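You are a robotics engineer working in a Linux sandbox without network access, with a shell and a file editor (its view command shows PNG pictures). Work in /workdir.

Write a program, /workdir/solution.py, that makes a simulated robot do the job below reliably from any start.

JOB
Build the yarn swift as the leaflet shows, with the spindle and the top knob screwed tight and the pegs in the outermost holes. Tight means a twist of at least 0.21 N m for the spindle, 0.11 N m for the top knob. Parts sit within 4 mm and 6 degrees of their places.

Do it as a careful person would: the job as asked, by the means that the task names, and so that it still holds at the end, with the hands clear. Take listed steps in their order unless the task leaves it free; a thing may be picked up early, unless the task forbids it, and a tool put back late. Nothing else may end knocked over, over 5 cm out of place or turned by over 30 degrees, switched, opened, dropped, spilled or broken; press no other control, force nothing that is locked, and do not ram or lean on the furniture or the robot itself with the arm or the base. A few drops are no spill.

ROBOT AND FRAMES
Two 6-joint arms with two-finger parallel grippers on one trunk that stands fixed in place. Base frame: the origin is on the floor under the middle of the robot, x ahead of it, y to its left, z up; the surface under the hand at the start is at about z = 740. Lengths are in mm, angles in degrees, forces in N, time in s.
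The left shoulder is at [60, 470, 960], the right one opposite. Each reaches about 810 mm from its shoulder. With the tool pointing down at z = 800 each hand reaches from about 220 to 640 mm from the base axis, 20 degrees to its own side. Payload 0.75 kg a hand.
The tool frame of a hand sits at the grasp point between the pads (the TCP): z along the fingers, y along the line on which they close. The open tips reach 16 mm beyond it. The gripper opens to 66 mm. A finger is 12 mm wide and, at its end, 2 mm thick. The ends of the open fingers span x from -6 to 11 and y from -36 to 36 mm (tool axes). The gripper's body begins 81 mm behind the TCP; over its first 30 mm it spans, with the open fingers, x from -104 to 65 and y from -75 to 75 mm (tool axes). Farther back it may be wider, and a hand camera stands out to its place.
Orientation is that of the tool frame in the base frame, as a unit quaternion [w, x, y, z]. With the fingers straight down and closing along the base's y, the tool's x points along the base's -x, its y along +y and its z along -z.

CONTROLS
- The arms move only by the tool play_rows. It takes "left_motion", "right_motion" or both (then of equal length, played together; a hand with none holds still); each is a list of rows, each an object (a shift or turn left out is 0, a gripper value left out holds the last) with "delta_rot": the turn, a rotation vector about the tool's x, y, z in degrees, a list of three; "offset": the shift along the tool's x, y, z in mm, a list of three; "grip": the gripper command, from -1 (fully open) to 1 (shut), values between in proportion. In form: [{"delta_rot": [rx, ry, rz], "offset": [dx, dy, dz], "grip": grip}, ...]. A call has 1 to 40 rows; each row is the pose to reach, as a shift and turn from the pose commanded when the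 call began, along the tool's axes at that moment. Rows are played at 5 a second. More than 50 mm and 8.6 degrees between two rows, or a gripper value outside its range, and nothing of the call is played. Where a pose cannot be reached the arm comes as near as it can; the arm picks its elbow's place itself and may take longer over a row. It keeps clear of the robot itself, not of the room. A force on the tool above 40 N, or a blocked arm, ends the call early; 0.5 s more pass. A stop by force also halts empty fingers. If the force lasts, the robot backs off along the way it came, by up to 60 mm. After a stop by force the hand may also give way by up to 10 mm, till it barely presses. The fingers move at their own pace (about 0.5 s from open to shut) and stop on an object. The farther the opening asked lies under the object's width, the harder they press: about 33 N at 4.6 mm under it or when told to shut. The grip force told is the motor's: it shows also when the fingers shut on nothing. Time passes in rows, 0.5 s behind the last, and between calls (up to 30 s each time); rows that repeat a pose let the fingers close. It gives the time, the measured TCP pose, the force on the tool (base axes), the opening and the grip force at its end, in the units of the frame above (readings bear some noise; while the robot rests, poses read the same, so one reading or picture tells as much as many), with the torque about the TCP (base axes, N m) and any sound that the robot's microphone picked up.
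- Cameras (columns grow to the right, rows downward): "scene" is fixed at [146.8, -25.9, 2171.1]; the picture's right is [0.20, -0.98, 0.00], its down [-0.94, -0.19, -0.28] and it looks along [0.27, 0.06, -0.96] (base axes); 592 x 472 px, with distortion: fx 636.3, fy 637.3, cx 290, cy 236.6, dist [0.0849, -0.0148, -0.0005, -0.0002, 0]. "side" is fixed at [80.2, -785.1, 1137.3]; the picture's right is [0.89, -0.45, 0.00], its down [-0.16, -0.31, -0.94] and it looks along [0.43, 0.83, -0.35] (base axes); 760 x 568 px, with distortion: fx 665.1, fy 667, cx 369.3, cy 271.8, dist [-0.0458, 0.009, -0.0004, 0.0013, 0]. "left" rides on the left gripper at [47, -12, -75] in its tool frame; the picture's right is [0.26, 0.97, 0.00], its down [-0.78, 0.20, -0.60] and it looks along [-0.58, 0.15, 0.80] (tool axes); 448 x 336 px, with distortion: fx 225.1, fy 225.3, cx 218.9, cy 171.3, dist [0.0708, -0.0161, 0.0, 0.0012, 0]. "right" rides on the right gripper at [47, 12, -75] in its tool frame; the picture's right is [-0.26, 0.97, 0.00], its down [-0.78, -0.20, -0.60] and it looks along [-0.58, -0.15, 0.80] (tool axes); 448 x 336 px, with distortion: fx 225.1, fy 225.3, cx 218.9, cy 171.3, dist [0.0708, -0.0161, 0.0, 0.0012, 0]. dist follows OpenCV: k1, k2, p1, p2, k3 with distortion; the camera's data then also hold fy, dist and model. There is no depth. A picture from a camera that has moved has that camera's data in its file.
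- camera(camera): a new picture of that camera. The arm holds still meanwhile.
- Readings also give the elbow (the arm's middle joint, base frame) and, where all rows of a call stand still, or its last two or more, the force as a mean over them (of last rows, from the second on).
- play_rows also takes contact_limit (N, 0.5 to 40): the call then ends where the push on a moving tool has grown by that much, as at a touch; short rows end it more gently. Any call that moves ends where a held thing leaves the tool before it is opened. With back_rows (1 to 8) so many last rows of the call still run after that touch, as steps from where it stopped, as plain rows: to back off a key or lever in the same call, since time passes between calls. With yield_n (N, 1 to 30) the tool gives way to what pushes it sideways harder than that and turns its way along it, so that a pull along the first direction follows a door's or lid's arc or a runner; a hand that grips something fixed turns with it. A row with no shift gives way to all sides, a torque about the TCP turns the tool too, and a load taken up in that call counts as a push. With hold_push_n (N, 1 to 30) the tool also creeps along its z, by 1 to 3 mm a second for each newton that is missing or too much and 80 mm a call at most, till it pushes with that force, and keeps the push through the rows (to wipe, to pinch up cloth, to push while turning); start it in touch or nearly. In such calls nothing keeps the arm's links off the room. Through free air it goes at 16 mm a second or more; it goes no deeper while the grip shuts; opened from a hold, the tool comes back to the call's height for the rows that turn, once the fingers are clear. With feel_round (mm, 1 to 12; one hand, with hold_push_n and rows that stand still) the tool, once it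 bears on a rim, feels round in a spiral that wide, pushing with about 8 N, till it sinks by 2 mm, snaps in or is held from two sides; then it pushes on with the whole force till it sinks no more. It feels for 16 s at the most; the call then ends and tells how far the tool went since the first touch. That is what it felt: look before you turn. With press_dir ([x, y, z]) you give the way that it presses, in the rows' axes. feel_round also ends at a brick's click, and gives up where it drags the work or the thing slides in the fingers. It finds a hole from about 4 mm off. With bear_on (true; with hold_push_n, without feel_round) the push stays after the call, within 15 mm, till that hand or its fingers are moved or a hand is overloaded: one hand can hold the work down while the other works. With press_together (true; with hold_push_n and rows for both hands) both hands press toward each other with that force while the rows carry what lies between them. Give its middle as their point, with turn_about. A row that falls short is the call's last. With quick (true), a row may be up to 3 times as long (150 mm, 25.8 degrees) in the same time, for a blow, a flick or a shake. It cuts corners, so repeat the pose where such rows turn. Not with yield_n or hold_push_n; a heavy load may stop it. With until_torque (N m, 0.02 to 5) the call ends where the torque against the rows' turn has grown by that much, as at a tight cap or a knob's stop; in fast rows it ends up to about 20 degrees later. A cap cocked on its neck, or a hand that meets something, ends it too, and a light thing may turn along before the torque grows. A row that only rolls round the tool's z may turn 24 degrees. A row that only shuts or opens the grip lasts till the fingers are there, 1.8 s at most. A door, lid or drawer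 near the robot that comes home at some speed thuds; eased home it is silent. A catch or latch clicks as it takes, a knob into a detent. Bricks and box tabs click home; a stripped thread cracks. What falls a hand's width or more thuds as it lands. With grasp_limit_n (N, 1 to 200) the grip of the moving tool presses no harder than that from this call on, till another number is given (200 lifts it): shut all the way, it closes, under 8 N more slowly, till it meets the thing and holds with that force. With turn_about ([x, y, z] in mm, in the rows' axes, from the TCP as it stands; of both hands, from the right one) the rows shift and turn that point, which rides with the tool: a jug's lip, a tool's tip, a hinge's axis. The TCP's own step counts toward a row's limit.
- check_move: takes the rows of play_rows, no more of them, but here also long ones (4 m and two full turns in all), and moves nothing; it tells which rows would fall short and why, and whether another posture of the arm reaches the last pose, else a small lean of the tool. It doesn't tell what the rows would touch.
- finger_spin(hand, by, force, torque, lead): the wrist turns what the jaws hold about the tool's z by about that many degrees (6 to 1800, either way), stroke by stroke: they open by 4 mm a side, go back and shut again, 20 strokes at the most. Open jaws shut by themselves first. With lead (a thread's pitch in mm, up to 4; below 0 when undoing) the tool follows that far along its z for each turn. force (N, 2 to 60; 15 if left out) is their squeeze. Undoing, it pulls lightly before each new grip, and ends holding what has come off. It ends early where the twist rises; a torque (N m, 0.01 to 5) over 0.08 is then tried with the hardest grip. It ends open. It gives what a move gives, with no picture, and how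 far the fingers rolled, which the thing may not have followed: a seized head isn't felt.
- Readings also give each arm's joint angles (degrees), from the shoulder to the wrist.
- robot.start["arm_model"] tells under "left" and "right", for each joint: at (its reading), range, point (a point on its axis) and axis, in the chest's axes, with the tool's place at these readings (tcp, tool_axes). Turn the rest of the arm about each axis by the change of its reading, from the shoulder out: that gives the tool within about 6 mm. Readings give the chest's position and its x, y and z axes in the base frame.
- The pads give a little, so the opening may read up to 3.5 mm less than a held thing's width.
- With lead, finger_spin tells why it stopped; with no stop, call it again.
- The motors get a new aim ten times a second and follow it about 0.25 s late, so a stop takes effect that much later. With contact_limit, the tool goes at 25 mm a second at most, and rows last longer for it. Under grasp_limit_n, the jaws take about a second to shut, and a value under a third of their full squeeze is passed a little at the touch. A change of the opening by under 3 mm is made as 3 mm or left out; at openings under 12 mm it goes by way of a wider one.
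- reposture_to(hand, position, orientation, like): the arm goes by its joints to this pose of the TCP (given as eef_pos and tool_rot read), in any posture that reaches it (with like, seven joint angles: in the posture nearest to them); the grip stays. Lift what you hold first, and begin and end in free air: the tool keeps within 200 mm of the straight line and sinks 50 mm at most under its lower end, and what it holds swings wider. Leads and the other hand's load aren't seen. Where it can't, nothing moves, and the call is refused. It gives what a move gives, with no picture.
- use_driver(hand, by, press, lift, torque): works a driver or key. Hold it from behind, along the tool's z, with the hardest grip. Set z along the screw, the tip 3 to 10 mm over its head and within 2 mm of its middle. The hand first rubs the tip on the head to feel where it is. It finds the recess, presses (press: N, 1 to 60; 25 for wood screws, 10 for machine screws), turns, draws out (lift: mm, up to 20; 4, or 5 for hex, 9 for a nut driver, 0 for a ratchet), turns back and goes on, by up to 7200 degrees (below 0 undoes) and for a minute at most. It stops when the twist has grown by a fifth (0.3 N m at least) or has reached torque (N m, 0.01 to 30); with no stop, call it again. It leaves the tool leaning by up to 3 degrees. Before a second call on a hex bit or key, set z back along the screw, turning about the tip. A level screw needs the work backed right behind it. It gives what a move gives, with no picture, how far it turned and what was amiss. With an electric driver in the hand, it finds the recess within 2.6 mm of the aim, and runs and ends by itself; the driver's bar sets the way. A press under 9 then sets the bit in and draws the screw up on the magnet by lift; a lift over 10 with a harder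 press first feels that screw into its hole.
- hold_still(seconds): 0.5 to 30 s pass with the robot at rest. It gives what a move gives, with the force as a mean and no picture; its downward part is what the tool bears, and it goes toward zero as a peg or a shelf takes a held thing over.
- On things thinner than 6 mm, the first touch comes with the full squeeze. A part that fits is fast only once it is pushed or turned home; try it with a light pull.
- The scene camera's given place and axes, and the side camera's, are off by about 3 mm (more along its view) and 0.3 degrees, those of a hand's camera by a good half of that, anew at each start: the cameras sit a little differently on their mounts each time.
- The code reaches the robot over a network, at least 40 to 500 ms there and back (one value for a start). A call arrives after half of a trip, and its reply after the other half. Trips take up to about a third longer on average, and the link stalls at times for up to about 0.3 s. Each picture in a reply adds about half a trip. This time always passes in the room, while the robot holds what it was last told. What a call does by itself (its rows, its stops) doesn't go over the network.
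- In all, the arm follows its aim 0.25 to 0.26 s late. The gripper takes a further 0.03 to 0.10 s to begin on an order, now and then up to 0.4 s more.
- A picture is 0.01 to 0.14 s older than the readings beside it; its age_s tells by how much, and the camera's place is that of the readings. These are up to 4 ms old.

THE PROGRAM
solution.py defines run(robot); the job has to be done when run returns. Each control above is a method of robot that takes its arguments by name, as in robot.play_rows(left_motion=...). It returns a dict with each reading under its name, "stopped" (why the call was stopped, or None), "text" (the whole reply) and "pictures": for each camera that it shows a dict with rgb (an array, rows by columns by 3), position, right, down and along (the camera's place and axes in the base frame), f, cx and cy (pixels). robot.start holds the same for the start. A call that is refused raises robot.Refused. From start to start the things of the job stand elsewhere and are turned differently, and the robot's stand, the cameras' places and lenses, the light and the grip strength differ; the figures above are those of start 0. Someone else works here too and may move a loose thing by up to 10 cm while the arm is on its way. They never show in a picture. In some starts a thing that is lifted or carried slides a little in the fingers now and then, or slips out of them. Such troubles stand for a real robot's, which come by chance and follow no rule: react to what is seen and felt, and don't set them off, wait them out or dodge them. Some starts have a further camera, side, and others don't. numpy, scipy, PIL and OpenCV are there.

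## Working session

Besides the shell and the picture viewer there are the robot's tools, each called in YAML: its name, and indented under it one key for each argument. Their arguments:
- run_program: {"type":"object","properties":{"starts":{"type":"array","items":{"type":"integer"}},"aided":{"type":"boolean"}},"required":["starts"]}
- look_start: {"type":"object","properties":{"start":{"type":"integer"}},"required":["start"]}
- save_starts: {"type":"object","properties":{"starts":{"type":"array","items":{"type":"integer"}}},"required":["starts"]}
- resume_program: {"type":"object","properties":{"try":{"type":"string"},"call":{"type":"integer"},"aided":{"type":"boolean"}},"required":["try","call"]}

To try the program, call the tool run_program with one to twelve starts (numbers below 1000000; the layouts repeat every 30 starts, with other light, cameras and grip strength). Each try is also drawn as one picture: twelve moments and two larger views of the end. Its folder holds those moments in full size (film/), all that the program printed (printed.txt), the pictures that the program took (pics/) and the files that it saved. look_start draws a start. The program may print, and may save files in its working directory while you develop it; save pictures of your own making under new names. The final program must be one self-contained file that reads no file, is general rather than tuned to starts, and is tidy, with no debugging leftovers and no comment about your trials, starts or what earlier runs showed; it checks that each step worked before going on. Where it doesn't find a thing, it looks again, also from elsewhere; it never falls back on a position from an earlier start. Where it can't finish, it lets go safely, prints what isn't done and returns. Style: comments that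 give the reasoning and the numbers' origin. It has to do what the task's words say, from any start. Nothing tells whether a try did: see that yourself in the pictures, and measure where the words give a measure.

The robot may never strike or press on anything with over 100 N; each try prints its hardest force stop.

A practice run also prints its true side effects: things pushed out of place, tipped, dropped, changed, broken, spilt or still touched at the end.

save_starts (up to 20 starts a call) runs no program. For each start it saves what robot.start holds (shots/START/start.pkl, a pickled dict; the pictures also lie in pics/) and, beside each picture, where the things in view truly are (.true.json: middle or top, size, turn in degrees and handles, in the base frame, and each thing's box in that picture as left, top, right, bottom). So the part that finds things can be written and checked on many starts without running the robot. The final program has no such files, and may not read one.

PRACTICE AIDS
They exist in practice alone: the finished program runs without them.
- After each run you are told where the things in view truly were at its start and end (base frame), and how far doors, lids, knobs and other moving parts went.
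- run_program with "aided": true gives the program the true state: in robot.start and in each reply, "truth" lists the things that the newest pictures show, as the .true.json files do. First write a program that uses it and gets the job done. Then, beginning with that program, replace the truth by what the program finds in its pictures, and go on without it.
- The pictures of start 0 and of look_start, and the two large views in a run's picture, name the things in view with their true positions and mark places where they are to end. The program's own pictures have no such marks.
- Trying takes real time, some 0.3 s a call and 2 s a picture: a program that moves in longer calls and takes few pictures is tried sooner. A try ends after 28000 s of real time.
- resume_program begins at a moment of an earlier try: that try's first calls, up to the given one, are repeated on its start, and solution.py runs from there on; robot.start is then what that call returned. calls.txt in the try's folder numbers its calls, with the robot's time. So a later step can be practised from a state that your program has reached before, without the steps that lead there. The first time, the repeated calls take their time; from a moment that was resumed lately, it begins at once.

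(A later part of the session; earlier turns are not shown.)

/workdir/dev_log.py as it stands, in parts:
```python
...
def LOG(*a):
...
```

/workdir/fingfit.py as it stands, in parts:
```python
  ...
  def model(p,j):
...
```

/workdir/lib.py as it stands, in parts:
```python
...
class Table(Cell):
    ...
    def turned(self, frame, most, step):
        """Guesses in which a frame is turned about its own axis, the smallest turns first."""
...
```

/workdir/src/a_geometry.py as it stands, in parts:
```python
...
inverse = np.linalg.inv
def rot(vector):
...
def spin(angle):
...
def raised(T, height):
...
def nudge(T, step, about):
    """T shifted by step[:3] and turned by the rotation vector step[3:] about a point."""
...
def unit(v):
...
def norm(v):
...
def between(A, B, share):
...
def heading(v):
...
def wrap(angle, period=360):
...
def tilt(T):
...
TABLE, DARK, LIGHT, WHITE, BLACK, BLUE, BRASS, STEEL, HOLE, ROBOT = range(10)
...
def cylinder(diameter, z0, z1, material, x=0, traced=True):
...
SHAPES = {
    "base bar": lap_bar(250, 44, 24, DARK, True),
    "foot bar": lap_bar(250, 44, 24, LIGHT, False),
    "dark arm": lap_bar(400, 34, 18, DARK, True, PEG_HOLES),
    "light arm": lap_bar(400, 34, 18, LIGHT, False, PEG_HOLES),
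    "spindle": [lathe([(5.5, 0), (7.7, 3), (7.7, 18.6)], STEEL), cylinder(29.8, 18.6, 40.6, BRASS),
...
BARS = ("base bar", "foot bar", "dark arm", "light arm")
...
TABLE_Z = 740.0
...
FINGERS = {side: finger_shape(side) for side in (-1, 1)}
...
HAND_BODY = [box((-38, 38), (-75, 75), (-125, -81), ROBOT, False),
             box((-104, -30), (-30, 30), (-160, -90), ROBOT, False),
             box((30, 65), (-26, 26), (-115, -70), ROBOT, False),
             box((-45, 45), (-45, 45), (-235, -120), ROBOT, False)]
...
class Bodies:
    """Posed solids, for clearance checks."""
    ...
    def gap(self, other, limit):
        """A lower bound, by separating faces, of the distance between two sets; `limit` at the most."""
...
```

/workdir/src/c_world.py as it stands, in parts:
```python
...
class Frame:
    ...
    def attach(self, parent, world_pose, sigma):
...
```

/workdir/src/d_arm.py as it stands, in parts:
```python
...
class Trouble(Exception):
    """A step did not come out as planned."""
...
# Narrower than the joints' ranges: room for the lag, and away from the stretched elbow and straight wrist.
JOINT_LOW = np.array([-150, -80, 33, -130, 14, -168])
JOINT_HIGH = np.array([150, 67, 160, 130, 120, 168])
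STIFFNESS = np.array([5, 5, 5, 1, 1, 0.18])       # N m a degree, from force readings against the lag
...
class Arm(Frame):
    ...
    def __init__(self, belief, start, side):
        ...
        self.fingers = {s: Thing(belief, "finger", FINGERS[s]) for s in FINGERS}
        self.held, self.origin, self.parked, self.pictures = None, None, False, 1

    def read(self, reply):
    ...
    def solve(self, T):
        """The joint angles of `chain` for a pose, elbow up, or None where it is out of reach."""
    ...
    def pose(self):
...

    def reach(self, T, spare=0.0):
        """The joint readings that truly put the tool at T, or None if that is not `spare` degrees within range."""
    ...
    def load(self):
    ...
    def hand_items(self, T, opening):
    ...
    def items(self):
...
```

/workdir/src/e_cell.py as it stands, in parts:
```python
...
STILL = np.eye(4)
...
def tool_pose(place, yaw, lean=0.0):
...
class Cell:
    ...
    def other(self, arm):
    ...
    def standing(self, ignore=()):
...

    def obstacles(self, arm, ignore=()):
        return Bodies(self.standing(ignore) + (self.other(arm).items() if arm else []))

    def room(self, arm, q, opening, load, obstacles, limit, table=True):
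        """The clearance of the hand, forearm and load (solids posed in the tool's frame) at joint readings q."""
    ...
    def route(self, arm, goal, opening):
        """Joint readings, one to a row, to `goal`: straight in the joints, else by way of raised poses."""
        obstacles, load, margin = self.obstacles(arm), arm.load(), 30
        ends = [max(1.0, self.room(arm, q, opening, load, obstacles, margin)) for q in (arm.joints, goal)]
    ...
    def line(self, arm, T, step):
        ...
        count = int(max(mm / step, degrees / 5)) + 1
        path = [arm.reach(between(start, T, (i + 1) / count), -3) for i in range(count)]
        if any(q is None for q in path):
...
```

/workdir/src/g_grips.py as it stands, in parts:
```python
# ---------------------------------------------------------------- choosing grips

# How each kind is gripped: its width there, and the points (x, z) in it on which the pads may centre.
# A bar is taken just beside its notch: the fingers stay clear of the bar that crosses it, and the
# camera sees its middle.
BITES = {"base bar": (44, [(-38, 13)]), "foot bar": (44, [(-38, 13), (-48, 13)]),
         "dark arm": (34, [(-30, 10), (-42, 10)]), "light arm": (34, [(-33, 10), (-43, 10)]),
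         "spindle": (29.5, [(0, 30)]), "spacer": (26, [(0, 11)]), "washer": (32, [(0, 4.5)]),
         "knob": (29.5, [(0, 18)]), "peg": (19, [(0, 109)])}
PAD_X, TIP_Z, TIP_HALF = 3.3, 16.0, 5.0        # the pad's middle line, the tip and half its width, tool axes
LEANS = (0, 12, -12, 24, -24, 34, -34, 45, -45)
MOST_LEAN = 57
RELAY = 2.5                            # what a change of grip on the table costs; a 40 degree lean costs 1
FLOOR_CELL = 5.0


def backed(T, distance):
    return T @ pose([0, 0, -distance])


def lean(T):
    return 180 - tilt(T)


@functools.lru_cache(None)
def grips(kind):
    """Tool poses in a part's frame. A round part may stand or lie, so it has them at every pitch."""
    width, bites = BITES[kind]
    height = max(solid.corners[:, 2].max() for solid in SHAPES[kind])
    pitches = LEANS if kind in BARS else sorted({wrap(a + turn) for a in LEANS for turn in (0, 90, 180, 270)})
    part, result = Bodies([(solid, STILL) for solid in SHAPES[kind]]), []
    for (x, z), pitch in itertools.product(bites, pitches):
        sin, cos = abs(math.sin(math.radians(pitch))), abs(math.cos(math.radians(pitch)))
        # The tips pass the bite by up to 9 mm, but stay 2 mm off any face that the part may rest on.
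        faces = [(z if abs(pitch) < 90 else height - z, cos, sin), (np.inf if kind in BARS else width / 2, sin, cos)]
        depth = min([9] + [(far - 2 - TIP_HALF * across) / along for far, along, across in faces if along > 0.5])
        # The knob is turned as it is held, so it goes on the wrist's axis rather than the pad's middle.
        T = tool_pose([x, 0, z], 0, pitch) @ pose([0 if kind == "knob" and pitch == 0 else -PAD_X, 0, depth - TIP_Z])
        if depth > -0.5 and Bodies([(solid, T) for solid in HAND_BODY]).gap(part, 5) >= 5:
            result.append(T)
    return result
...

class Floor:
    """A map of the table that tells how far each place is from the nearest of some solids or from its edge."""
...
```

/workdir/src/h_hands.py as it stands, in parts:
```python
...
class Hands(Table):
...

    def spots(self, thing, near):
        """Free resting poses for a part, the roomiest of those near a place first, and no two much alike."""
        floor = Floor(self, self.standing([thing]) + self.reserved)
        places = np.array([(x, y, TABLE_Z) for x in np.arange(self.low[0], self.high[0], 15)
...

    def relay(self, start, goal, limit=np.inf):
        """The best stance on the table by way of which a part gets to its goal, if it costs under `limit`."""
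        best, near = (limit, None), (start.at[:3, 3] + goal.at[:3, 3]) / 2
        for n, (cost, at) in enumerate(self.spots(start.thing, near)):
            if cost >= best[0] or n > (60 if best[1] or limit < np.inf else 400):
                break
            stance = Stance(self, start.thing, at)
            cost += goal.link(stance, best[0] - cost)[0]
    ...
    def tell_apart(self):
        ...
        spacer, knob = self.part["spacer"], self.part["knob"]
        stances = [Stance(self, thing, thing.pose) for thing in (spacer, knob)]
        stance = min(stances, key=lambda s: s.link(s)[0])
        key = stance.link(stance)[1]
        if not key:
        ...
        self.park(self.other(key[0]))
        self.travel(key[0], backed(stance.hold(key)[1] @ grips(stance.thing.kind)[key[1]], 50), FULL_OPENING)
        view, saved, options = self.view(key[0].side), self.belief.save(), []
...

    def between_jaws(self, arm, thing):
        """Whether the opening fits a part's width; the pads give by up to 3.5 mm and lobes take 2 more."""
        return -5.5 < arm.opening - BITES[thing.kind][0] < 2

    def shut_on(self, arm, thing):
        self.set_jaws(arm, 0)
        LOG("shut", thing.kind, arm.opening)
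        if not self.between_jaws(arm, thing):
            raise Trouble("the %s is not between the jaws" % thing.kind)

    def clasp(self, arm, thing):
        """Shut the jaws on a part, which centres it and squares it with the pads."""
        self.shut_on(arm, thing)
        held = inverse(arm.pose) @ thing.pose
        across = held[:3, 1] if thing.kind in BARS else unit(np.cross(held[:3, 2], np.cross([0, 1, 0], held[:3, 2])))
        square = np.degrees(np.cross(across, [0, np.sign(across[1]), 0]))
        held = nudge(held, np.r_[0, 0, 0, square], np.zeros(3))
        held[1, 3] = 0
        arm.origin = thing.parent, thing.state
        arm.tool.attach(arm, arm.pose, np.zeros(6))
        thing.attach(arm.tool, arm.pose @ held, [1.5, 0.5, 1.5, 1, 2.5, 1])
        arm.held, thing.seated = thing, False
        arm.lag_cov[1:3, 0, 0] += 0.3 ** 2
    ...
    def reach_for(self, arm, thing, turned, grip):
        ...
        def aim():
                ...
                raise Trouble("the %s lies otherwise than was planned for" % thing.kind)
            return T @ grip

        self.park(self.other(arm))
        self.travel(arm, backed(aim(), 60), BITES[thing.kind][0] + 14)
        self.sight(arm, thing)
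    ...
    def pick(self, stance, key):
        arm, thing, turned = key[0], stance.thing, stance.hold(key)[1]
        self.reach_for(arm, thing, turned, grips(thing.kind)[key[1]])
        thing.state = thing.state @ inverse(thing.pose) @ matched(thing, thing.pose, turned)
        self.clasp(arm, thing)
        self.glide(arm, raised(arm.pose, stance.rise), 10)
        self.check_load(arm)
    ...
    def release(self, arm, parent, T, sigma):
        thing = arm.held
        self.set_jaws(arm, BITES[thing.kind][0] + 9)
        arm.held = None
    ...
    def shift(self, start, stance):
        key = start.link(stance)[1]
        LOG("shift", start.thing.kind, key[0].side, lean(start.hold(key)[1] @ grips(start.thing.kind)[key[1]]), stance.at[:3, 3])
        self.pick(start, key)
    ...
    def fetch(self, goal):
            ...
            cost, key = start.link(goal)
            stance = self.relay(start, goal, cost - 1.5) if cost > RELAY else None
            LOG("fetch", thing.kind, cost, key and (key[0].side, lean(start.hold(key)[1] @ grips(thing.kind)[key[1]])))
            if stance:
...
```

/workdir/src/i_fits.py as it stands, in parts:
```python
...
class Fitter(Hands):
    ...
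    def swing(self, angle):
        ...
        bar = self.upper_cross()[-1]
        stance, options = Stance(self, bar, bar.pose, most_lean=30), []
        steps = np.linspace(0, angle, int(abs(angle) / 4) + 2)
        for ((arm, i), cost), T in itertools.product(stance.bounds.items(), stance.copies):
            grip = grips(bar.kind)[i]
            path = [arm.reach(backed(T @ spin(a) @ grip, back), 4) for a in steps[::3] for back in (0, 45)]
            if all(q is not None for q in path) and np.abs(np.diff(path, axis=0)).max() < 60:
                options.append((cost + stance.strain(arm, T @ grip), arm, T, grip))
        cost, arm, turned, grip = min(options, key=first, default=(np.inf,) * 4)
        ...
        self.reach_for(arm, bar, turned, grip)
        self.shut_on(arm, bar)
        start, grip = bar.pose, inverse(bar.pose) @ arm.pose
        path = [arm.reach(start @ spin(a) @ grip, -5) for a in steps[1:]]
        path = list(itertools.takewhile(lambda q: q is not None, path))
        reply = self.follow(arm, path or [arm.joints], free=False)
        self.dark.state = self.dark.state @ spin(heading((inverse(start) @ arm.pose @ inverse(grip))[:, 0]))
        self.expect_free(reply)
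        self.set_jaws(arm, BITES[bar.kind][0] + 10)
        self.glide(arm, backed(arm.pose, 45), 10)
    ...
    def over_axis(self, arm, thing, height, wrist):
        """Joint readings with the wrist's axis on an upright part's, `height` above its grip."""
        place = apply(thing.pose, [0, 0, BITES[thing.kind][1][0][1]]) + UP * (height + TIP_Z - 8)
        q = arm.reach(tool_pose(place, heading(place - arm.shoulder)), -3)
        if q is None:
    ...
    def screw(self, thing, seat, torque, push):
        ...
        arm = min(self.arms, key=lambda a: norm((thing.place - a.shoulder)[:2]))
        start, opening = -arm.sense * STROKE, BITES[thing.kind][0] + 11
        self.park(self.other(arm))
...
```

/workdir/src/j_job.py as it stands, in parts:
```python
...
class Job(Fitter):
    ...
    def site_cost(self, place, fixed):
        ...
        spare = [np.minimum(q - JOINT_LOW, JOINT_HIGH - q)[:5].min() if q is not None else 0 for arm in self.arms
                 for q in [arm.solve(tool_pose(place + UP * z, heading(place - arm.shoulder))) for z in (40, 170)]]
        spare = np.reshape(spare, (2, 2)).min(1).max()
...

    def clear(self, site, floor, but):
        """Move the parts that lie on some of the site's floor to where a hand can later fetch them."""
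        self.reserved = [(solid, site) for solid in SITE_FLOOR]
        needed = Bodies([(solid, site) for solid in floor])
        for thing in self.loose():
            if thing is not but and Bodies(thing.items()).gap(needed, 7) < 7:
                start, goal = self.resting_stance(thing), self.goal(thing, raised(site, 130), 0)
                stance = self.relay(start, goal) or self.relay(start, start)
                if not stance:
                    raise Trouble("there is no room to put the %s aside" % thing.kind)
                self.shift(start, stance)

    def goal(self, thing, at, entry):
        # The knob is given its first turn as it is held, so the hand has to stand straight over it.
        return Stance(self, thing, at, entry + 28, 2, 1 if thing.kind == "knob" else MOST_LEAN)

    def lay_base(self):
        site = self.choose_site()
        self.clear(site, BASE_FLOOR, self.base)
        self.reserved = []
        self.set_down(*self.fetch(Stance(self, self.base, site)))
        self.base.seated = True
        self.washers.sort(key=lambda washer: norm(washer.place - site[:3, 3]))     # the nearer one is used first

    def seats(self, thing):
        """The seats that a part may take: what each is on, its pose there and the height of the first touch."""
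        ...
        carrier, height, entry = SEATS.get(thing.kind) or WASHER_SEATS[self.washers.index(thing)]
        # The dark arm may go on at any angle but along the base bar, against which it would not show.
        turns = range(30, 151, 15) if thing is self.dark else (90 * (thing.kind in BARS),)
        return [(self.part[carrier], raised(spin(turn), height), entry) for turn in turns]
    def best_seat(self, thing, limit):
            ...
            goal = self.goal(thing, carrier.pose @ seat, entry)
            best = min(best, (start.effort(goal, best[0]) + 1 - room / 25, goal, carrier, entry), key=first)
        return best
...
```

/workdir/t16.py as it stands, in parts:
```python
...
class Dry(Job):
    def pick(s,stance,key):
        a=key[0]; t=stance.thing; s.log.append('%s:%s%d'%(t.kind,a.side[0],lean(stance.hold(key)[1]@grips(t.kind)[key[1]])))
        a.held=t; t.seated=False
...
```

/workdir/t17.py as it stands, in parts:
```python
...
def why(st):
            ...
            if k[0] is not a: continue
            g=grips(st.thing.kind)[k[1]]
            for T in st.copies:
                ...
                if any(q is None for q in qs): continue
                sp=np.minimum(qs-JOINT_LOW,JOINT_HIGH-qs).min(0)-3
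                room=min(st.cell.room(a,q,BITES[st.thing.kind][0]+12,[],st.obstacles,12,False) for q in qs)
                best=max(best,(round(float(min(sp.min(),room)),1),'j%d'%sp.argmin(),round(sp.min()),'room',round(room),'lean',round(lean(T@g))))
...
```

```bash
cd /workdir && python3 - <<'E'
def sub(path, old, new):
    s=open(path).read(); assert s.count(old)==1,(path,old,s.count(old)); open(path,'w').write(s.replace(old,new))
s=open('src/g_grips.py').read()
tail=s[s.index('class Floor:'):]
open('src/g_grips.py','w').write('''# ---------------------------------------------------------------- choosing grips

# Where each kind is gripped: the points (x, z) in it on which the pads may centre, and its width there.
# A bar is taken just beside its notch: the fingers stay clear of the bar that crosses it, and the
# camera sees its middle.
BITES = {"base bar": [(-38, 13, 44)], "foot bar": [(-38, 13, 44), (-48, 13, 44)],
         "dark arm": [(-30, 10, 34), (-42, 10, 34)], "light arm": [(-33, 10, 34), (-43, 10, 34)],
         "spindle": [(0, 30, 29.5), (0, 56, 7.7)], "spacer": [(0, 11, 26)], "washer": [(0, 4.5, 32)],
         "knob": [(0, 18, 29.5)], "peg": [(0, 109, 19)]}
PAD_X, TIP_Z, TIP_HALF = 3.3, 16.0, 5.0        # the pad's middle line, the tip and half its width, tool axes
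LEANS = (0, 12, -12, 24, -24, 34, -34, 45, -45, 52, -52)
MOST_LEAN = 57
ROLL = 16                              # with more, the upper finger would miss a bar's edge
RELAY = 2.5                            # what a change of grip on the table costs; a 40 degree lean costs 1
FLOOR_CELL = 5.0

# The tool's pose in the part's frame, the part's width, the opening on the way in, and the grip's own cost.
# A rough grip serves only from one place on the table to another.
Grip = collections.namedtuple("Grip", "tool width opening cost rough")


def backed(T, distance):
    return T @ pose([0, 0, -distance])


def lean(T):
    return 180 - tilt(T)


@functools.lru_cache(None)
def grips(kind):
    """The grips on a part. A round part may stand or lie, so it has them at every pitch.

    Far out or beside the robot's deck the jaws can't close level: a bar then has grips that are rolled
    about its length, and a lying round part shallow ones, with which the lower tip clears the table.
    """
    height = max(solid.corners[:, 2].max() for solid in SHAPES[kind])
    radius = np.inf if kind in BARS else max(solid.corners[:, 0].max() for solid in SHAPES[kind])
    pitches = LEANS if kind in BARS else sorted({wrap(a + turn) for a in LEANS for turn in (0, 90, 180, 270)})
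    part, result = Bodies([(solid, STILL) for solid in SHAPES[kind]]), []
    for (x, z, width), pitch in itertools.product(BITES[kind], pitches):
        sin, cos = abs(math.sin(math.radians(pitch))), abs(math.cos(math.radians(pitch)))
        # The tips pass the bite by up to 9 mm, but stay 2 mm off any face that the part may rest on.
        faces = [(z if abs(pitch) < 90 else height - z, cos, sin), (radius, sin, cos)]
        depth = min([9] + [(far - 2 - TIP_HALF * across) / along for far, along, across in faces if along > 0.5])
        ways = [(0, depth, 13, 0.8 * (width < 10))]
        if kind in BARS and abs(pitch) < 40:
            drop = (width / 2 + 7) * math.sin(math.radians(ROLL)) - 1
            ways += [(roll, min(depth, (z - 2 - TIP_HALF * sin) / cos) - drop / cos, 10, 1.2) for roll in (ROLL, -ROLL)]
        elif kind in ("spindle", "peg") and sin > 0.7:
            ways += [(0, 3, 10, 0.8)]
        for roll, depth, spare, cost in ways:
            # The knob is turned as it is held, so it goes on the wrist's axis rather than the pad's middle.
            T = (pose([x, 0, z], rot([roll, 0, 0])) @ tool_pose([0, 0, 0], 0, pitch)
                 @ pose([0 if kind == "knob" and pitch == 0 else -PAD_X, 0, depth - TIP_Z]))
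            hand = [(s, T @ pose([0, side * width / 2, 0])) for side in FINGERS for s in FINGERS[side]]
            if (depth > -0.5 and Bodies([(solid, T) for solid in HAND_BODY]).gap(part, 5) >= 5
                    and (width > 10 or Bodies(hand).gap(Bodies([(SHAPES[kind][1], STILL)]), 2) >= 2)):
                result.append(Grip(T, width, width + spare, cost, bool(roll)))
    return result


def alike(thing, at):
    """Poses in which a part looks as it does at `at`; in the first two, the jaws of its grips close level."""
    if thing.kind in BARS:
        turns = (0, 180)
    elif abs(at[2, 2]) > 0.7:
        turns = sorted(range(0, 360, 15), key=lambda turn: turn % 180)
    else:
        turns = [heading(at[2]) + roll + half for roll in (0, 12, -12, 24, -24, 36, -36) for half in (0, 180)]
    return [at @ spin(turn) for turn in turns]


def matched(thing, at, model):
    """The pose, of those in which a part looks as it does at `at`, that is turned most like `model`."""
    M = at[:3, :3].T @ model[:3, :3]
    turn = heading([M[0, 0] + M[1, 1], M[1, 0] - M[0, 1]])
    return at @ spin(180 * round(turn / 180) if thing.kind in BARS else turn)


class Stance:
    """A part at one pose, and what it costs each hand to hold it there in each grip.

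    The hand has to be able to `rise` from it; a `fine` stance, on the swift, asks for a better grip.
    """

    def __init__(self, cell, thing, at, rise=40, fine=False, most_lean=MOST_LEAN, besides=()):
        self.cell, self.thing, self.at, self.rise = cell, thing, at, rise
        self.copies, self.rated, self.care = alike(thing, at), {}, 2 if fine else 1
        self.obstacles = Bodies(cell.standing([thing]) + list(besides))
        # The least lean gives a lower bound of the cost, which spares most of the work.
        leans = {i: min(lean(T @ grip.tool) for T in self.copies[:2]) for i, grip in enumerate(grips(thing.kind))
                 if not (fine and grip.rough)}
        self.bounds = {(arm, i): self.care * (angle / 40) ** 2 + grips(thing.kind)[i].cost / 2
                       for i, angle in leans.items() for arm in cell.arms if angle < most_lean}

    def grip(self, key):
        return grips(self.thing.kind)[key[1]]

    def hold(self, key):
        """The cost of a hand and grip (infinite if it won't do), and the part's pose as it is then turned."""
        if key not in self.rated:
            arm, grip = key[0], self.grip(key)
            solved = [(arm.solve(T @ grip.tool), T) for T in self.copies if lean(T @ grip.tool) < MOST_LEAN]
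            solved = [((abs(q[3]) + abs(q[5])) / 400 + self.care * (lean(T @ grip.tool) / 40) ** 2 + grip.cost / 2, T)
                      for q, T in solved if q is not None]
            best = (np.inf, None)
            for cost, T in sorted(solved, key=first):
                if cost < best[0]:
                    best = min(best, (cost + self.strain(arm, T @ grip.tool, grip.opening), T), key=first)
            self.rated[key] = best
        return self.rated[key]

    def strain(self, arm, T, opening):
        """More near the joints' limits and near other things, at T and on the ways in and out."""
        joints = [arm.solve(aim) for aim in (T, raised(T, self.rise), backed(T, 60))]
        if any(q is None for q in joints):
            return np.inf
        joints = joints - arm.state[:6]
        spare, room = np.minimum(joints - JOINT_LOW, JOINT_HIGH - joints).min(), 12
        if spare < 0 or Bodies(arm.hand_items(T, opening)).low[:, 2].min() < TABLE_Z + 0.5:
            return np.inf
        for q in joints:
            room = self.cell.room(arm, q, opening, [], self.obstacles, room, False)
            if room < 1:
                return np.inf
        return 1.5 * max(0, 1 - spare / 15) ** 2 + 2 * (1 - room / 12) ** 2

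    def link(self, other, limit=np.inf):
        """The cheapest hand and grip that take the part from here to another stance: its cost and key."""
        best = (limit, None)
        for bound, key in sorted(((b + other.bounds[k], k) for k, b in self.bounds.items() if k in other.bounds), key=first):
            if bound < best[0] and self.hold(key)[0] + other.bounds[key] < best[0]:
                best = min(best, (self.hold(key)[0] + other.hold(key)[0], key), key=first)
        return best if best[1] else (np.inf, None)

    def ease(self):
        """The cost of the best hold here."""
        return self.link(self)[0] / 2

    def effort(self, other, limit=np.inf):
        """The cost of getting the part to another stance, directly or by setting it down once on the way."""
        direct = self.link(other, limit)[0]
        # A peg would have to be laid down, and could roll away.
        if min(direct, limit) < RELAY or (self.thing.kind == "peg" and self.thing.parent):
            return direct
        return min(direct, RELAY + self.ease() + other.ease())


'''+tail)
p='src/d_arm.py'
sub(p,'''JOINT_LOW = np.array([-150, -80, 33, -130, 14, -168])
JOINT_HIGH = np.array([150, 67, 160, 130, 120, 168])''','''JOINT_LOW = np.array([-150, -80, 26, -130, 9, -165])
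JOINT_HIGH = np.array([150, 68.7, 160, 130, 120, 165])''')
sub(p,'self.held, self.origin, self.parked, self.pictures = None, None, False, 1','self.held = self.grip = self.origin = None\n        self.parked, self.pictures = False, 1')
sub(p,'''    def reach(self, T, spare=0.0):''','''    def reach(self, T, spare=-3.0):''')
p='src/e_cell.py'
sub(p,'arm.reach(between(start, T, (i + 1) / count), -3)','arm.reach(between(start, T, (i + 1) / count))')
sub(p,'''    def obstacles(self, arm, ignore=()):
        return Bodies(self.standing(ignore) + (self.other(arm).items() if arm else []))

''','')
sub(p,'obstacles, load, margin = self.obstacles(arm), arm.load(), 30','obstacles, load, margin = Bodies(self.standing() + self.other(arm).items()), arm.load(), 30')
p='src/h_hands.py'
sub(p,'''        stances = [Stance(self, thing, thing.pose) for thing in (spacer, knob)]
        stance = min(stances, key=lambda s: s.link(s)[0])
''','''        stance = min((Stance(self, thing, thing.pose) for thing in (spacer, knob)), key=Stance.ease)
''')
sub(p,'stance.hold(key)[1] @ grips(stance.thing.kind)[key[1]], 50)','stance.hold(key)[1] @ stance.grip(key).tool, 50)')
sub(p,'''    def between_jaws(self, arm, thing):
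        """Whether the opening fits a part's width; the pads give by up to 3.5 mm and lobes take 2 more."""
        return -5.5 < arm.opening - BITES[thing.kind][0] < 2

    def shut_on(self, arm, thing):
        self.set_jaws(arm, 0)
        LOG("shut", thing.kind, arm.opening)
        if not self.between_jaws(arm, thing):
            raise Trouble("the %s is not between the jaws" % thing.kind)

    def clasp(self, arm, thing):
        """Shut the jaws on a part, which centres it and squares it with the pads."""
        self.shut_on(arm, thing)
        held = inverse(arm.pose) @ thing.pose
        across = held[:3, 1] if thing.kind in BARS else unit(np.cross(held[:3, 2], np.cross([0, 1, 0], held[:3, 2])))
        square = np.degrees(np.cross(across, [0, np.sign(across[1]), 0]))
        held = nudge(held, np.r_[0, 0, 0, square], np.zeros(3))
        held[1, 3] = 0
        arm.origin = thing.parent, thing.state
        arm.tool.attach(arm, arm.pose, np.zeros(6))
        thing.attach(arm.tool, arm.pose @ held, [1.5, 0.5, 1.5, 1, 2.5, 1])
''','''    def between_jaws(self, arm):
        """Whether the opening fits the grip: the pads give by up to 3.5 mm, and a bar held aslant is wider."""
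        return -4.5 < arm.opening - arm.grip.width < (7 if arm.grip.rough else 2)

    def shut_on(self, arm, thing, grip):
        arm.grip = grip
        self.set_jaws(arm, 0)
        LOG("shut", thing.kind, arm.opening, grip.width)
        if not self.between_jaws(arm):
            raise Trouble("the %s is not between the jaws" % thing.kind)

    def clasp(self, arm, thing, grip):
        """Shut the jaws on a part, which centres it and, unless it jams aslant, squares it with the pads."""
        self.shut_on(arm, thing, grip)
        held, bite = inverse(arm.pose) @ thing.pose, np.array([PAD_X, 0, 10])
        if not grip.rough or arm.opening < grip.width + 1:
            across = held[:3, 1] if thing.kind in BARS else unit(np.cross(held[:3, 2], np.cross([0, 1, 0], held[:3, 2])))
            held = nudge(held, np.r_[0, 0, 0, np.degrees(np.cross(across, [0, np.sign(across[1]), 0]))], bite)
            held[1, 3] = 0
        arm.origin = thing.parent, thing.state
        arm.tool.attach(arm, arm.pose, np.zeros(6))
        thing.attach(arm.tool, arm.pose @ held, np.array([1.5, 0.5, 1.5, 1, 2.5, 1]) * (1 + 2 * grip.rough))
''')
sub(p,'''        if not self.between_jaws(arm, thing):
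            raise Trouble("the %s has left''','''        if not self.between_jaws(arm):
            raise Trouble("the %s has left''')
sub(p,'''            return T @ grip

        self.park(self.other(arm))
        self.travel(arm, backed(aim(), 60), BITES[thing.kind][0] + 14)''','''            return T @ grip.tool

        self.park(self.other(arm))
        self.travel(arm, backed(aim(), 60), grip.opening)''')
sub(p,'''        self.reach_for(arm, thing, turned, grips(thing.kind)[key[1]])''','''        self.reach_for(arm, thing, turned, stance.grip(key))''')
sub(p,'''        self.clasp(arm, thing)
''','''        self.clasp(arm, thing, stance.grip(key))
''')
sub(p,'self.set_jaws(arm, BITES[thing.kind][0] + 9)','self.set_jaws(arm, arm.opening + 9)')
sub(p,'lean(start.hold(key)[1] @ grips(start.thing.kind)[key[1]])','lean(start.hold(key)[1] @ start.grip(key).tool), start.grip(key)[1:]')
sub(p,'lean(start.hold(key)[1] @ grips(thing.kind)[key[1]])','lean(start.hold(key)[1] @ start.grip(key).tool), start.grip(key)[1:]')
sub(p,'''            stance = self.relay(start, goal, cost - 1.5) if cost > RELAY else None''','''            stance = self.relay(start, goal, cost - 1.5) if start.effort(goal) < cost else None''')
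sub(p,'''    def spots(self, thing, near):''','''    def spots(self, thing, near, besides):''')
sub(p,'self.standing([thing]) + self.reserved)','self.standing([thing]) + self.reserved + list(besides))')
sub(p,'def relay(self, start, goal, limit=np.inf):','def relay(self, start, goal, limit=np.inf, besides=()):')
sub(p,'self.spots(start.thing, near))','self.spots(start.thing, near, besides))')
sub(p,'stance = Stance(self, start.thing, at)','stance = Stance(self, start.thing, at, besides=besides)')
p='src/i_fits.py'
sub(p,'not self.between_jaws(arm, thing)','not self.between_jaws(arm)')
sub(p,'''        stance, options = Stance(self, bar, bar.pose, most_lean=30), []''','''        stance, options = Stance(self, bar, bar.pose, fine=True, most_lean=30), []''')
sub(p,'''        for ((arm, i), cost), T in itertools.product(stance.bounds.items(), stance.copies):
            grip = grips(bar.kind)[i]
            path = [arm.reach(backed(T @ spin(a) @ grip, back), 4) for a in steps[::3] for back in (0, 45)]''','''        for (key, cost), T in itertools.product(stance.bounds.items(), stance.copies):
            arm, grip = key[0], stance.grip(key)
            path = [arm.reach(backed(T @ spin(a) @ grip.tool, back), 2)
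                    for a in np.linspace(0, angle, 10) for back in (0, 45)]''')
sub(p,'stance.strain(arm, T @ grip), arm','stance.strain(arm, T @ grip.tool, grip.opening), arm')
sub(p,'''        self.shut_on(arm, bar)
        start, grip = bar.pose, inverse(bar.pose) @ arm.pose
        path = [arm.reach(start @ spin(a) @ grip, -5) for a in steps[1:]]''','''        self.shut_on(arm, bar, grip)
        start, tool = bar.pose, inverse(bar.pose) @ arm.pose
        path = [arm.reach(start @ spin(a) @ tool) for a in steps[1:]]''')
sub(p,'arm.pose @ inverse(grip))','arm.pose @ inverse(tool))')
sub(p,'self.set_jaws(arm, BITES[bar.kind][0] + 10)','self.set_jaws(arm, grip.opening)')
sub(p,'BITES[thing.kind][1][0][1]])','BITES[thing.kind][0][1]])')
sub(p,'heading(place - arm.shoulder)), -3)','heading(place - arm.shoulder)))')
sub(p,'start, opening = -arm.sense * STROKE, BITES[thing.kind][0] + 11','start, opening = -arm.sense * STROKE, BITES[thing.kind][0][2] + 11')
sub(p,'self.shut_on(arm, thing)\n            snug','self.shut_on(arm, thing, Grip(None, BITES[thing.kind][0][2], opening, 0, False))\n            snug')
p='src/j_job.py'
sub(p,'not self.between_jaws(arm, thing)','not self.between_jaws(arm)')
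sub(p,'entry + 28, 2, 1 if','entry + 28, True, 1 if')
sub(p,'''    def clear(self, site, floor, but):
        """Move the parts that lie on some of the site's floor to where a hand can later fetch them."""
        self.reserved = [(solid, site) for solid in SITE_FLOOR]
        needed = Bodies([(solid, site) for solid in floor])
        for thing in self.loose():
            if thing is not but and Bodies(thing.items()).gap(needed, 7) < 7:
                start, goal = self.resting_stance(thing), self.goal(thing, raised(site, 130), 0)
                stance = self.relay(start, goal) or self.relay(start, start)
                if not stance:
                    raise Trouble("there is no room to put the %s aside" % thing.kind)
                self.shift(start, stance)
''','''    def hemmed_in(self, thing, site):
        """Whether the finished swift, however its arms are turned, would keep the hands from a part."""
        column = [(cylinder(32, 0, 126, TABLE, 0, False), site)]
        for turn in range(0, 90, 15) if thing in (self.washers[1], self.part["knob"]) else (None,):
            arms = [item for kind, k in (("dark arm", 0), ("light arm", 90)) if turn is not None
                    for item in self.part[kind].items(raised(site, 74) @ spin(turn + k))]
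            if Stance(self, thing, thing.pose, besides=column + arms).ease() < 2:
                return False
        return True

    def clear(self, site, floor, but):
        """Move aside the parts that lie on some of the site's floor, or that the swift would hem in."""
        self.reserved = [(solid, site) for solid in SITE_FLOOR]
        needed, sweep = Bodies([(solid, site) for solid in floor]), [(SWEEP[0], site)]
        for thing in self.loose():
            in_the_way = Bodies(thing.items()).gap(needed, 7) < 7
            if thing is not but and (in_the_way or (thing.reach < 30 and self.hemmed_in(thing, site))):
                start, goal = self.resting_stance(thing), self.goal(thing, raised(site, 130), 0)
                late = thing in (self.washers[1], self.part["knob"])
                stance = (late and self.relay(start, goal, 4 + start.ease(), sweep) or self.relay(start, goal)
                          or self.relay(start, start))
                if stance:
                    self.shift(start, stance)
                elif in_the_way:
                    raise Trouble("there is no room to put the %s aside" % thing.kind)
''')
sub(p,'''        self.clear(site, BASE_FLOOR, self.base)
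''','''        self.washers.sort(key=lambda washer: norm(washer.place - site[:3, 3]))     # the nearer one is used first
        self.clear(site, BASE_FLOOR, self.base)
''')
sub(p,'''        self.base.seated = True
        self.washers.sort(key=lambda washer: norm(washer.place - site[:3, 3]))     # the nearer one is used first
''','''        self.base.seated = True
''')
sub(p,'''        # The dark arm may go on at any angle but along the base bar, against which it would not show.
        turns = range(30, 151, 15) if''','''        turns = range(0, 180, 15) if''')
sub(p,'''            best = min(best, (start.effort(goal, best[0]) + 1 - room / 25, goal, carrier, entry), key=first)''','''            # Right over the base bar, the dark arm shows badly.
            price = 1 - room / 25 + (thing is self.dark and abs(seat[0, 0]) > 0.9)
            best = min(best, (price + start.effort(goal, best[0] - price), goal, carrier, entry), key=first)''')
sub('t16.py','lean(stance.hold(key)[1]@grips(t.kind)[key[1]])))','lean(stance.hold(key)[1]@stance.grip(key).tool))+"*"*(stance.grip(key).cost>0)+"!"*(stance.hold(key)[0]>2.5))')
sub('t17.py','g=grips(st.thing.kind)[k[1]]','G=st.grip(k); g=G.tool')
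sub('t17.py','BITES[st.thing.kind][0]+12','G.opening')
sub('t17.py','.min(0)-3','.min(0)')
E
python3 build.py dev_log.py; cat > dry.sh <<'E'
export OMP_NUM_THREADS=1
python3 t16.py v/a.png $(seq 0 14) > off/a.txt 2>&1 &  python3 t16.py v/b.png $(seq 15 29) > off/b.txt 2>&1; wait; cat off/a.txt off/b.txt
E
time bash dry.sh
```

```text
Traceback (most recent call last):
  File "/workdir/t16.py", line 40, in <module>
    while c.to_do(): c.advance()
                     ~~~~~~~~~^^
  File "/workdir/lib.py", line 1990, in advance
    self.lay_base()
    ~~~~~~~~~~~~~^^
  File "/workdir/lib.py", line 1912, in lay_base
    self.clear(site, BASE_FLOOR, self.base)
    ~~~~~~~~~~^^^^^^^^^^^^^^^^^^^^^^^^^^^^^
  File "/workdir/lib.py", line 1901, in clear
    self.shift(start, stance)
    ~~~~~~~~~~^^^^^^^^^^^^^^^
  File "/workdir/lib.py", line 1601, in shift
    self.pick(start, key)
    ~~~~~~~~~^^^^^^^^^^^^
  File "/workdir/t16.py", line 6, in pick
    a=key[0]; t=stance.thing; s.log.append('%s:%s%d'%(t.kind,a.side[0],lean(stance.hold(key)[1]@stance.grip(key).tool))+"*"*(stance.grip(key).cost>0)+"!"*(stance.hold(key)[0]>2.5))
                                                                                                                                                      ~~~^^~~~~~~~~~~~~~~~~~~~~~~~~
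TypeError: can't multiply sequence by non-int of type 'numpy.bool'
Traceback (most recent call last):
  File "/workdir/t16.py", line 40, in <module>
    while c.to_do(): c.advance()
                     ~~~~~~~~~^^
  File "/workdir/lib.py", line 1990, in advance
    self.lay_base()
    ~~~~~~~~~~~~~^^
  File "/workdir/lib.py", line 1912, in lay_base
    self.clear(site, BASE_FLOOR, self.base)
    ~~~~~~~~~~^^^^^^^^^^^^^^^^^^^^^^^^^^^^^
  File "/workdir/lib.py", line 1901, in clear
    self.shift(start, stance)
    ~~~~~~~~~~^^^^^^^^^^^^^^^
  File "/workdir/lib.py", line 1601, in shift
    self.pick(start, key)
    ~~~~~~~~~^^^^^^^^^^^^
  File "/workdir/t16.py", line 6, in pick
    a=key[0]; t=stance.thing; s.log.append('%s:%s%d'%(t.kind,a.side[0],lean(stance.hold(key)[1]@stance.grip(key).tool))+"*"*(stance.grip(key).cost>0)+"!"*(stance.hold(key)[0]>2.5))
                                                                                                                                                      ~~~^^~~~~~~~~~~~~~~~~~~~~~~~~
TypeError: can't multiply sequence by non-int of type 'numpy.bool'
real	0m3.908s
user	0m6.597s
sys	0m0.156s
```

```bash
cd /workdir && ls && wc -l src/*.py && cat t16.py && cat dry.sh && cat build.py && cat dev_log.py
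```

```text
ba.pkl
ba.py
build.py
dev_log.py
devtools.py
dry.sh
fingfit.py
fitter.py
geo.py
kfit.py
kin.py
lib.py
lib0.py
mont.py
off
old_g_hands.py
pics
pnp.py
pnp0.pkl
replay.py
runs
shapes.py
shots
solution.py
src
src_ctx3
start0
t1.py
t10.py
t11.py
t12.py
t13.py
t14.py
t15.py
t16.py
t17.py
t2.py
t3.py
t4.py
t5.py
t6.py
t7.py
t8.py
t9.py
tr.py
tw.py
v
x1.py
x2.py
x3.py
x4.py
x5.py
x6.py
x7.py
x8.py
xlib.py
   206 src/a_geometry.py
   288 src/b_vision.py
   152 src/c_world.py
   189 src/d_arm.py
   162 src/e_cell.py
   260 src/f_survey.py
   176 src/g_grips.py
   188 src/h_hands.py
   194 src/i_fits.py
   232 src/j_job.py
  2047 total
"""Offline: play the plan with parts that teleport."""
from t15 import *
import sys,time
class Dry(Job):
    def pick(s,stance,key):
        a=key[0]; t=stance.thing; s.log.append('%s:%s%d'%(t.kind,a.side[0],lean(stance.hold(key)[1]@stance.grip(key).tool))+"*"*(stance.grip(key).cost>0)+"!"*(stance.hold(key)[0]>2.5))
        a.held=t; t.seated=False
    def set_down(s,arm,goal,parent=None):
        t=arm.held; t.attach(None,goal,np.zeros(6)); arm.held=None; s.log[-1]+='>(%d,%d)'%tuple(goal[:2,3])
    def mount(s,goal,parent,entry):
        arm,T=s.fetch(goal); t=arm.held; arm.held=None; t.attach(parent,T,np.zeros(6)); t.seated=True
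    def screw(s,t,seat,*a):
        t.state[2,3]=seat; t.tight=True
        arm=min(s.arms,key=lambda a:norm((t.place-a.shoulder)[:2]))
        for h in (0,100 if t.kind=='spindle' else 45): s.over_axis(arm,t,h,0)
    def reach_for(s,*a): raise StopIteration
    def swing(s,angle):
        try: Job.swing(s,angle)
        except StopIteration: pass
        s.dark.state=s.dark.state@spin(angle); s.log.append('swing%d'%angle)
    def review(s): pass
def dry(i):
    c=Dry(R(i)); view=View(c.robot.start['pictures']['scene'],c.cameras['scene']); c.measure_table(view)
    for p in c.pegs: p.parent=c.part['peg block']
    for k,T in truth(i):
        t=next((t for t in c.things if t.kind==k and not t.known),None)
        if t and k!='peg': c.suppose(t,T)
    if not c.part['peg block'].known: c.find(view,c.part['peg block'],ATTITUDES['peg block'])
    if not c.part['spindle block'].known: c.suppose(c.part['spindle block'],pose([468,490,740]))
    c.find_leaflets(view); c.leaflets=[l for l in c.leaflets if l[1][0,3]>450]; c.find_clutter(view)
    for a in c.arms:
        o=np.sign(a.shoulder[1]); a.joints=a.solve(tool_pose(a.shoulder+[210,o*170,110],o*39))
    c.surveyed=c.sorted_out=True; c.log=[]; lib.SAVE=lambda *a:None
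    return c
if __name__=='__main__':
    ims=[]
    for i in map(int,sys.argv[2:]):
        c=dry(i); t=time.time(); err=''
        try:
            while c.to_do(): c.advance()
        except Trouble as e: err='FAIL '+str(e)
        print(i,'%.0fs'%(time.time()-t),' '.join(c.log).replace(' bar','').replace(' arm',''),err,flush=True)
        ims.append(draw(c,c.reserved,str(i)+' '+err))
    sheet(ims,sys.argv[1])
export OMP_NUM_THREADS=1
python3 t16.py v/a.png $(seq 0 14) > off/a.txt 2>&1 &  python3 t16.py v/b.png $(seq 15 29) > off/b.txt 2>&1; wait; cat off/a.txt off/b.txt
import glob,sys
def text(dev=()):
    return ''.join(open(f).read() for f in sorted(glob.glob('/workdir/src/[a-z]_*.py'))).rstrip()+'\n'+''.join('\n\n'+open('/workdir/'+d).read() for d in dev)
if __name__=='__main__':
    open('/workdir/solution.py','w').write(text(sys.argv[1:])); open('/workdir/lib.py','w').write(text(sys.argv[1:]))
import pickle as _pickle, os as _os, time as _time, traceback as _tb
np.set_printoptions(precision=2, suppress=True, linewidth=220)
_DEV = {"n": 0, "clock": 0, "dir": ".", "calls": 0}


def LOG(*a):
    with open(_DEV["dir"] + "/log.txt", "a") as f:
        print("[%d %.0f]" % (_DEV["calls"], _DEV["clock"]), *[round(x, 2) if isinstance(x, float) else x for x in a], file=f)


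def SHOW(view, things, screens, scale=1.4):
    im = ((view.rgb[..., ::-1] / 255.) ** .75 * 255).astype(np.uint8)
    im = cv2.resize(im, None, fx=scale, fy=scale, interpolation=cv2.INTER_CUBIC)
    if things:
        o = Outline(view, things, screens)
        if len(o.owner):
            e, w = o.measure(view, 3)
            for p, r, w in zip(o.pixels, e, w):
                cv2.circle(im, tuple(np.round(((p + .5) * scale - .5) * 16).astype(int)), 12,
                           (0, 255, 0) if abs(r) < 1.3 and w > .3 else (0, 0, 255) if w > .3 else (255, 0, 255), -1, cv2.LINE_AA, 4)
    cv2.imwrite(_DEV["dir"] + "/fit%03d_%d.jpg" % (_DEV["calls"], _DEV["n"]), im)
    _DEV["n"] += 1


class Recorder:
    def __init__(self, robot):
        self._r, self.start, self.Refused = robot, robot.start, robot.Refused
        self._f = open("calls.pkl", "wb")
        _pickle.dump(robot.start, self._f)

    def __getattr__(self, name):
        def f(**kw):
            r = getattr(self._r, name)(**kw)
            _DEV["calls"] += 1
            _DEV["n"] = 0
            _DEV["clock"] = r.get("clock", _DEV["clock"])
            _pickle.dump((name, kw, r), self._f)
            self._f.flush()
            if r.get("stopped"):
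                LOG("STOPPED", name, r["stopped"])
            return r
        return f


def SAVE(c, name):
    r, c.robot = c.robot, None
    _pickle.dump(_flat(c), open(_DEV["dir"] + "/state_%s.pkl" % name, "wb"))
    c.robot = r
    LOG("SAVED", name, "after call", _DEV["calls"])


def _flat(c):
    import io

    class P(_pickle.Pickler):
        def persistent_id(self, o):
            if isinstance(o, type) and globals().get(o.__name__) is o:
                return o.__name__

        def reducer_override(self, o):
            if not isinstance(o, type) and globals().get(type(o).__name__) is type(o) and type(o).__name__ != "Rotation":
                return object.__new__, (type(o),), o.__dict__
            return NotImplemented
    f = io.BytesIO()
    P(f).dump((_DEV["calls"], c.__dict__))
    return f.getvalue()


def LOAD(robot, path, cls):
    import io

    class U(_pickle.Unpickler):
        def persistent_load(self, name):
            return globals()[name]
    c = object.__new__(cls)
    _DEV["calls"], d = U(io.BytesIO(_pickle.load(open(path, "rb")))).load()
    c.__dict__.update(d)
    c.robot = robot
    return c


_run = run


def run(robot):
    t = _time.process_time()
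    try:
        _run(robot if type(robot).__name__ == "Replay" else Recorder(robot))
    except Exception:
        LOG(_tb.format_exc())
        print(_tb.format_exc()[-600:])
    LOG("cpu", _time.process_time() - t)
```

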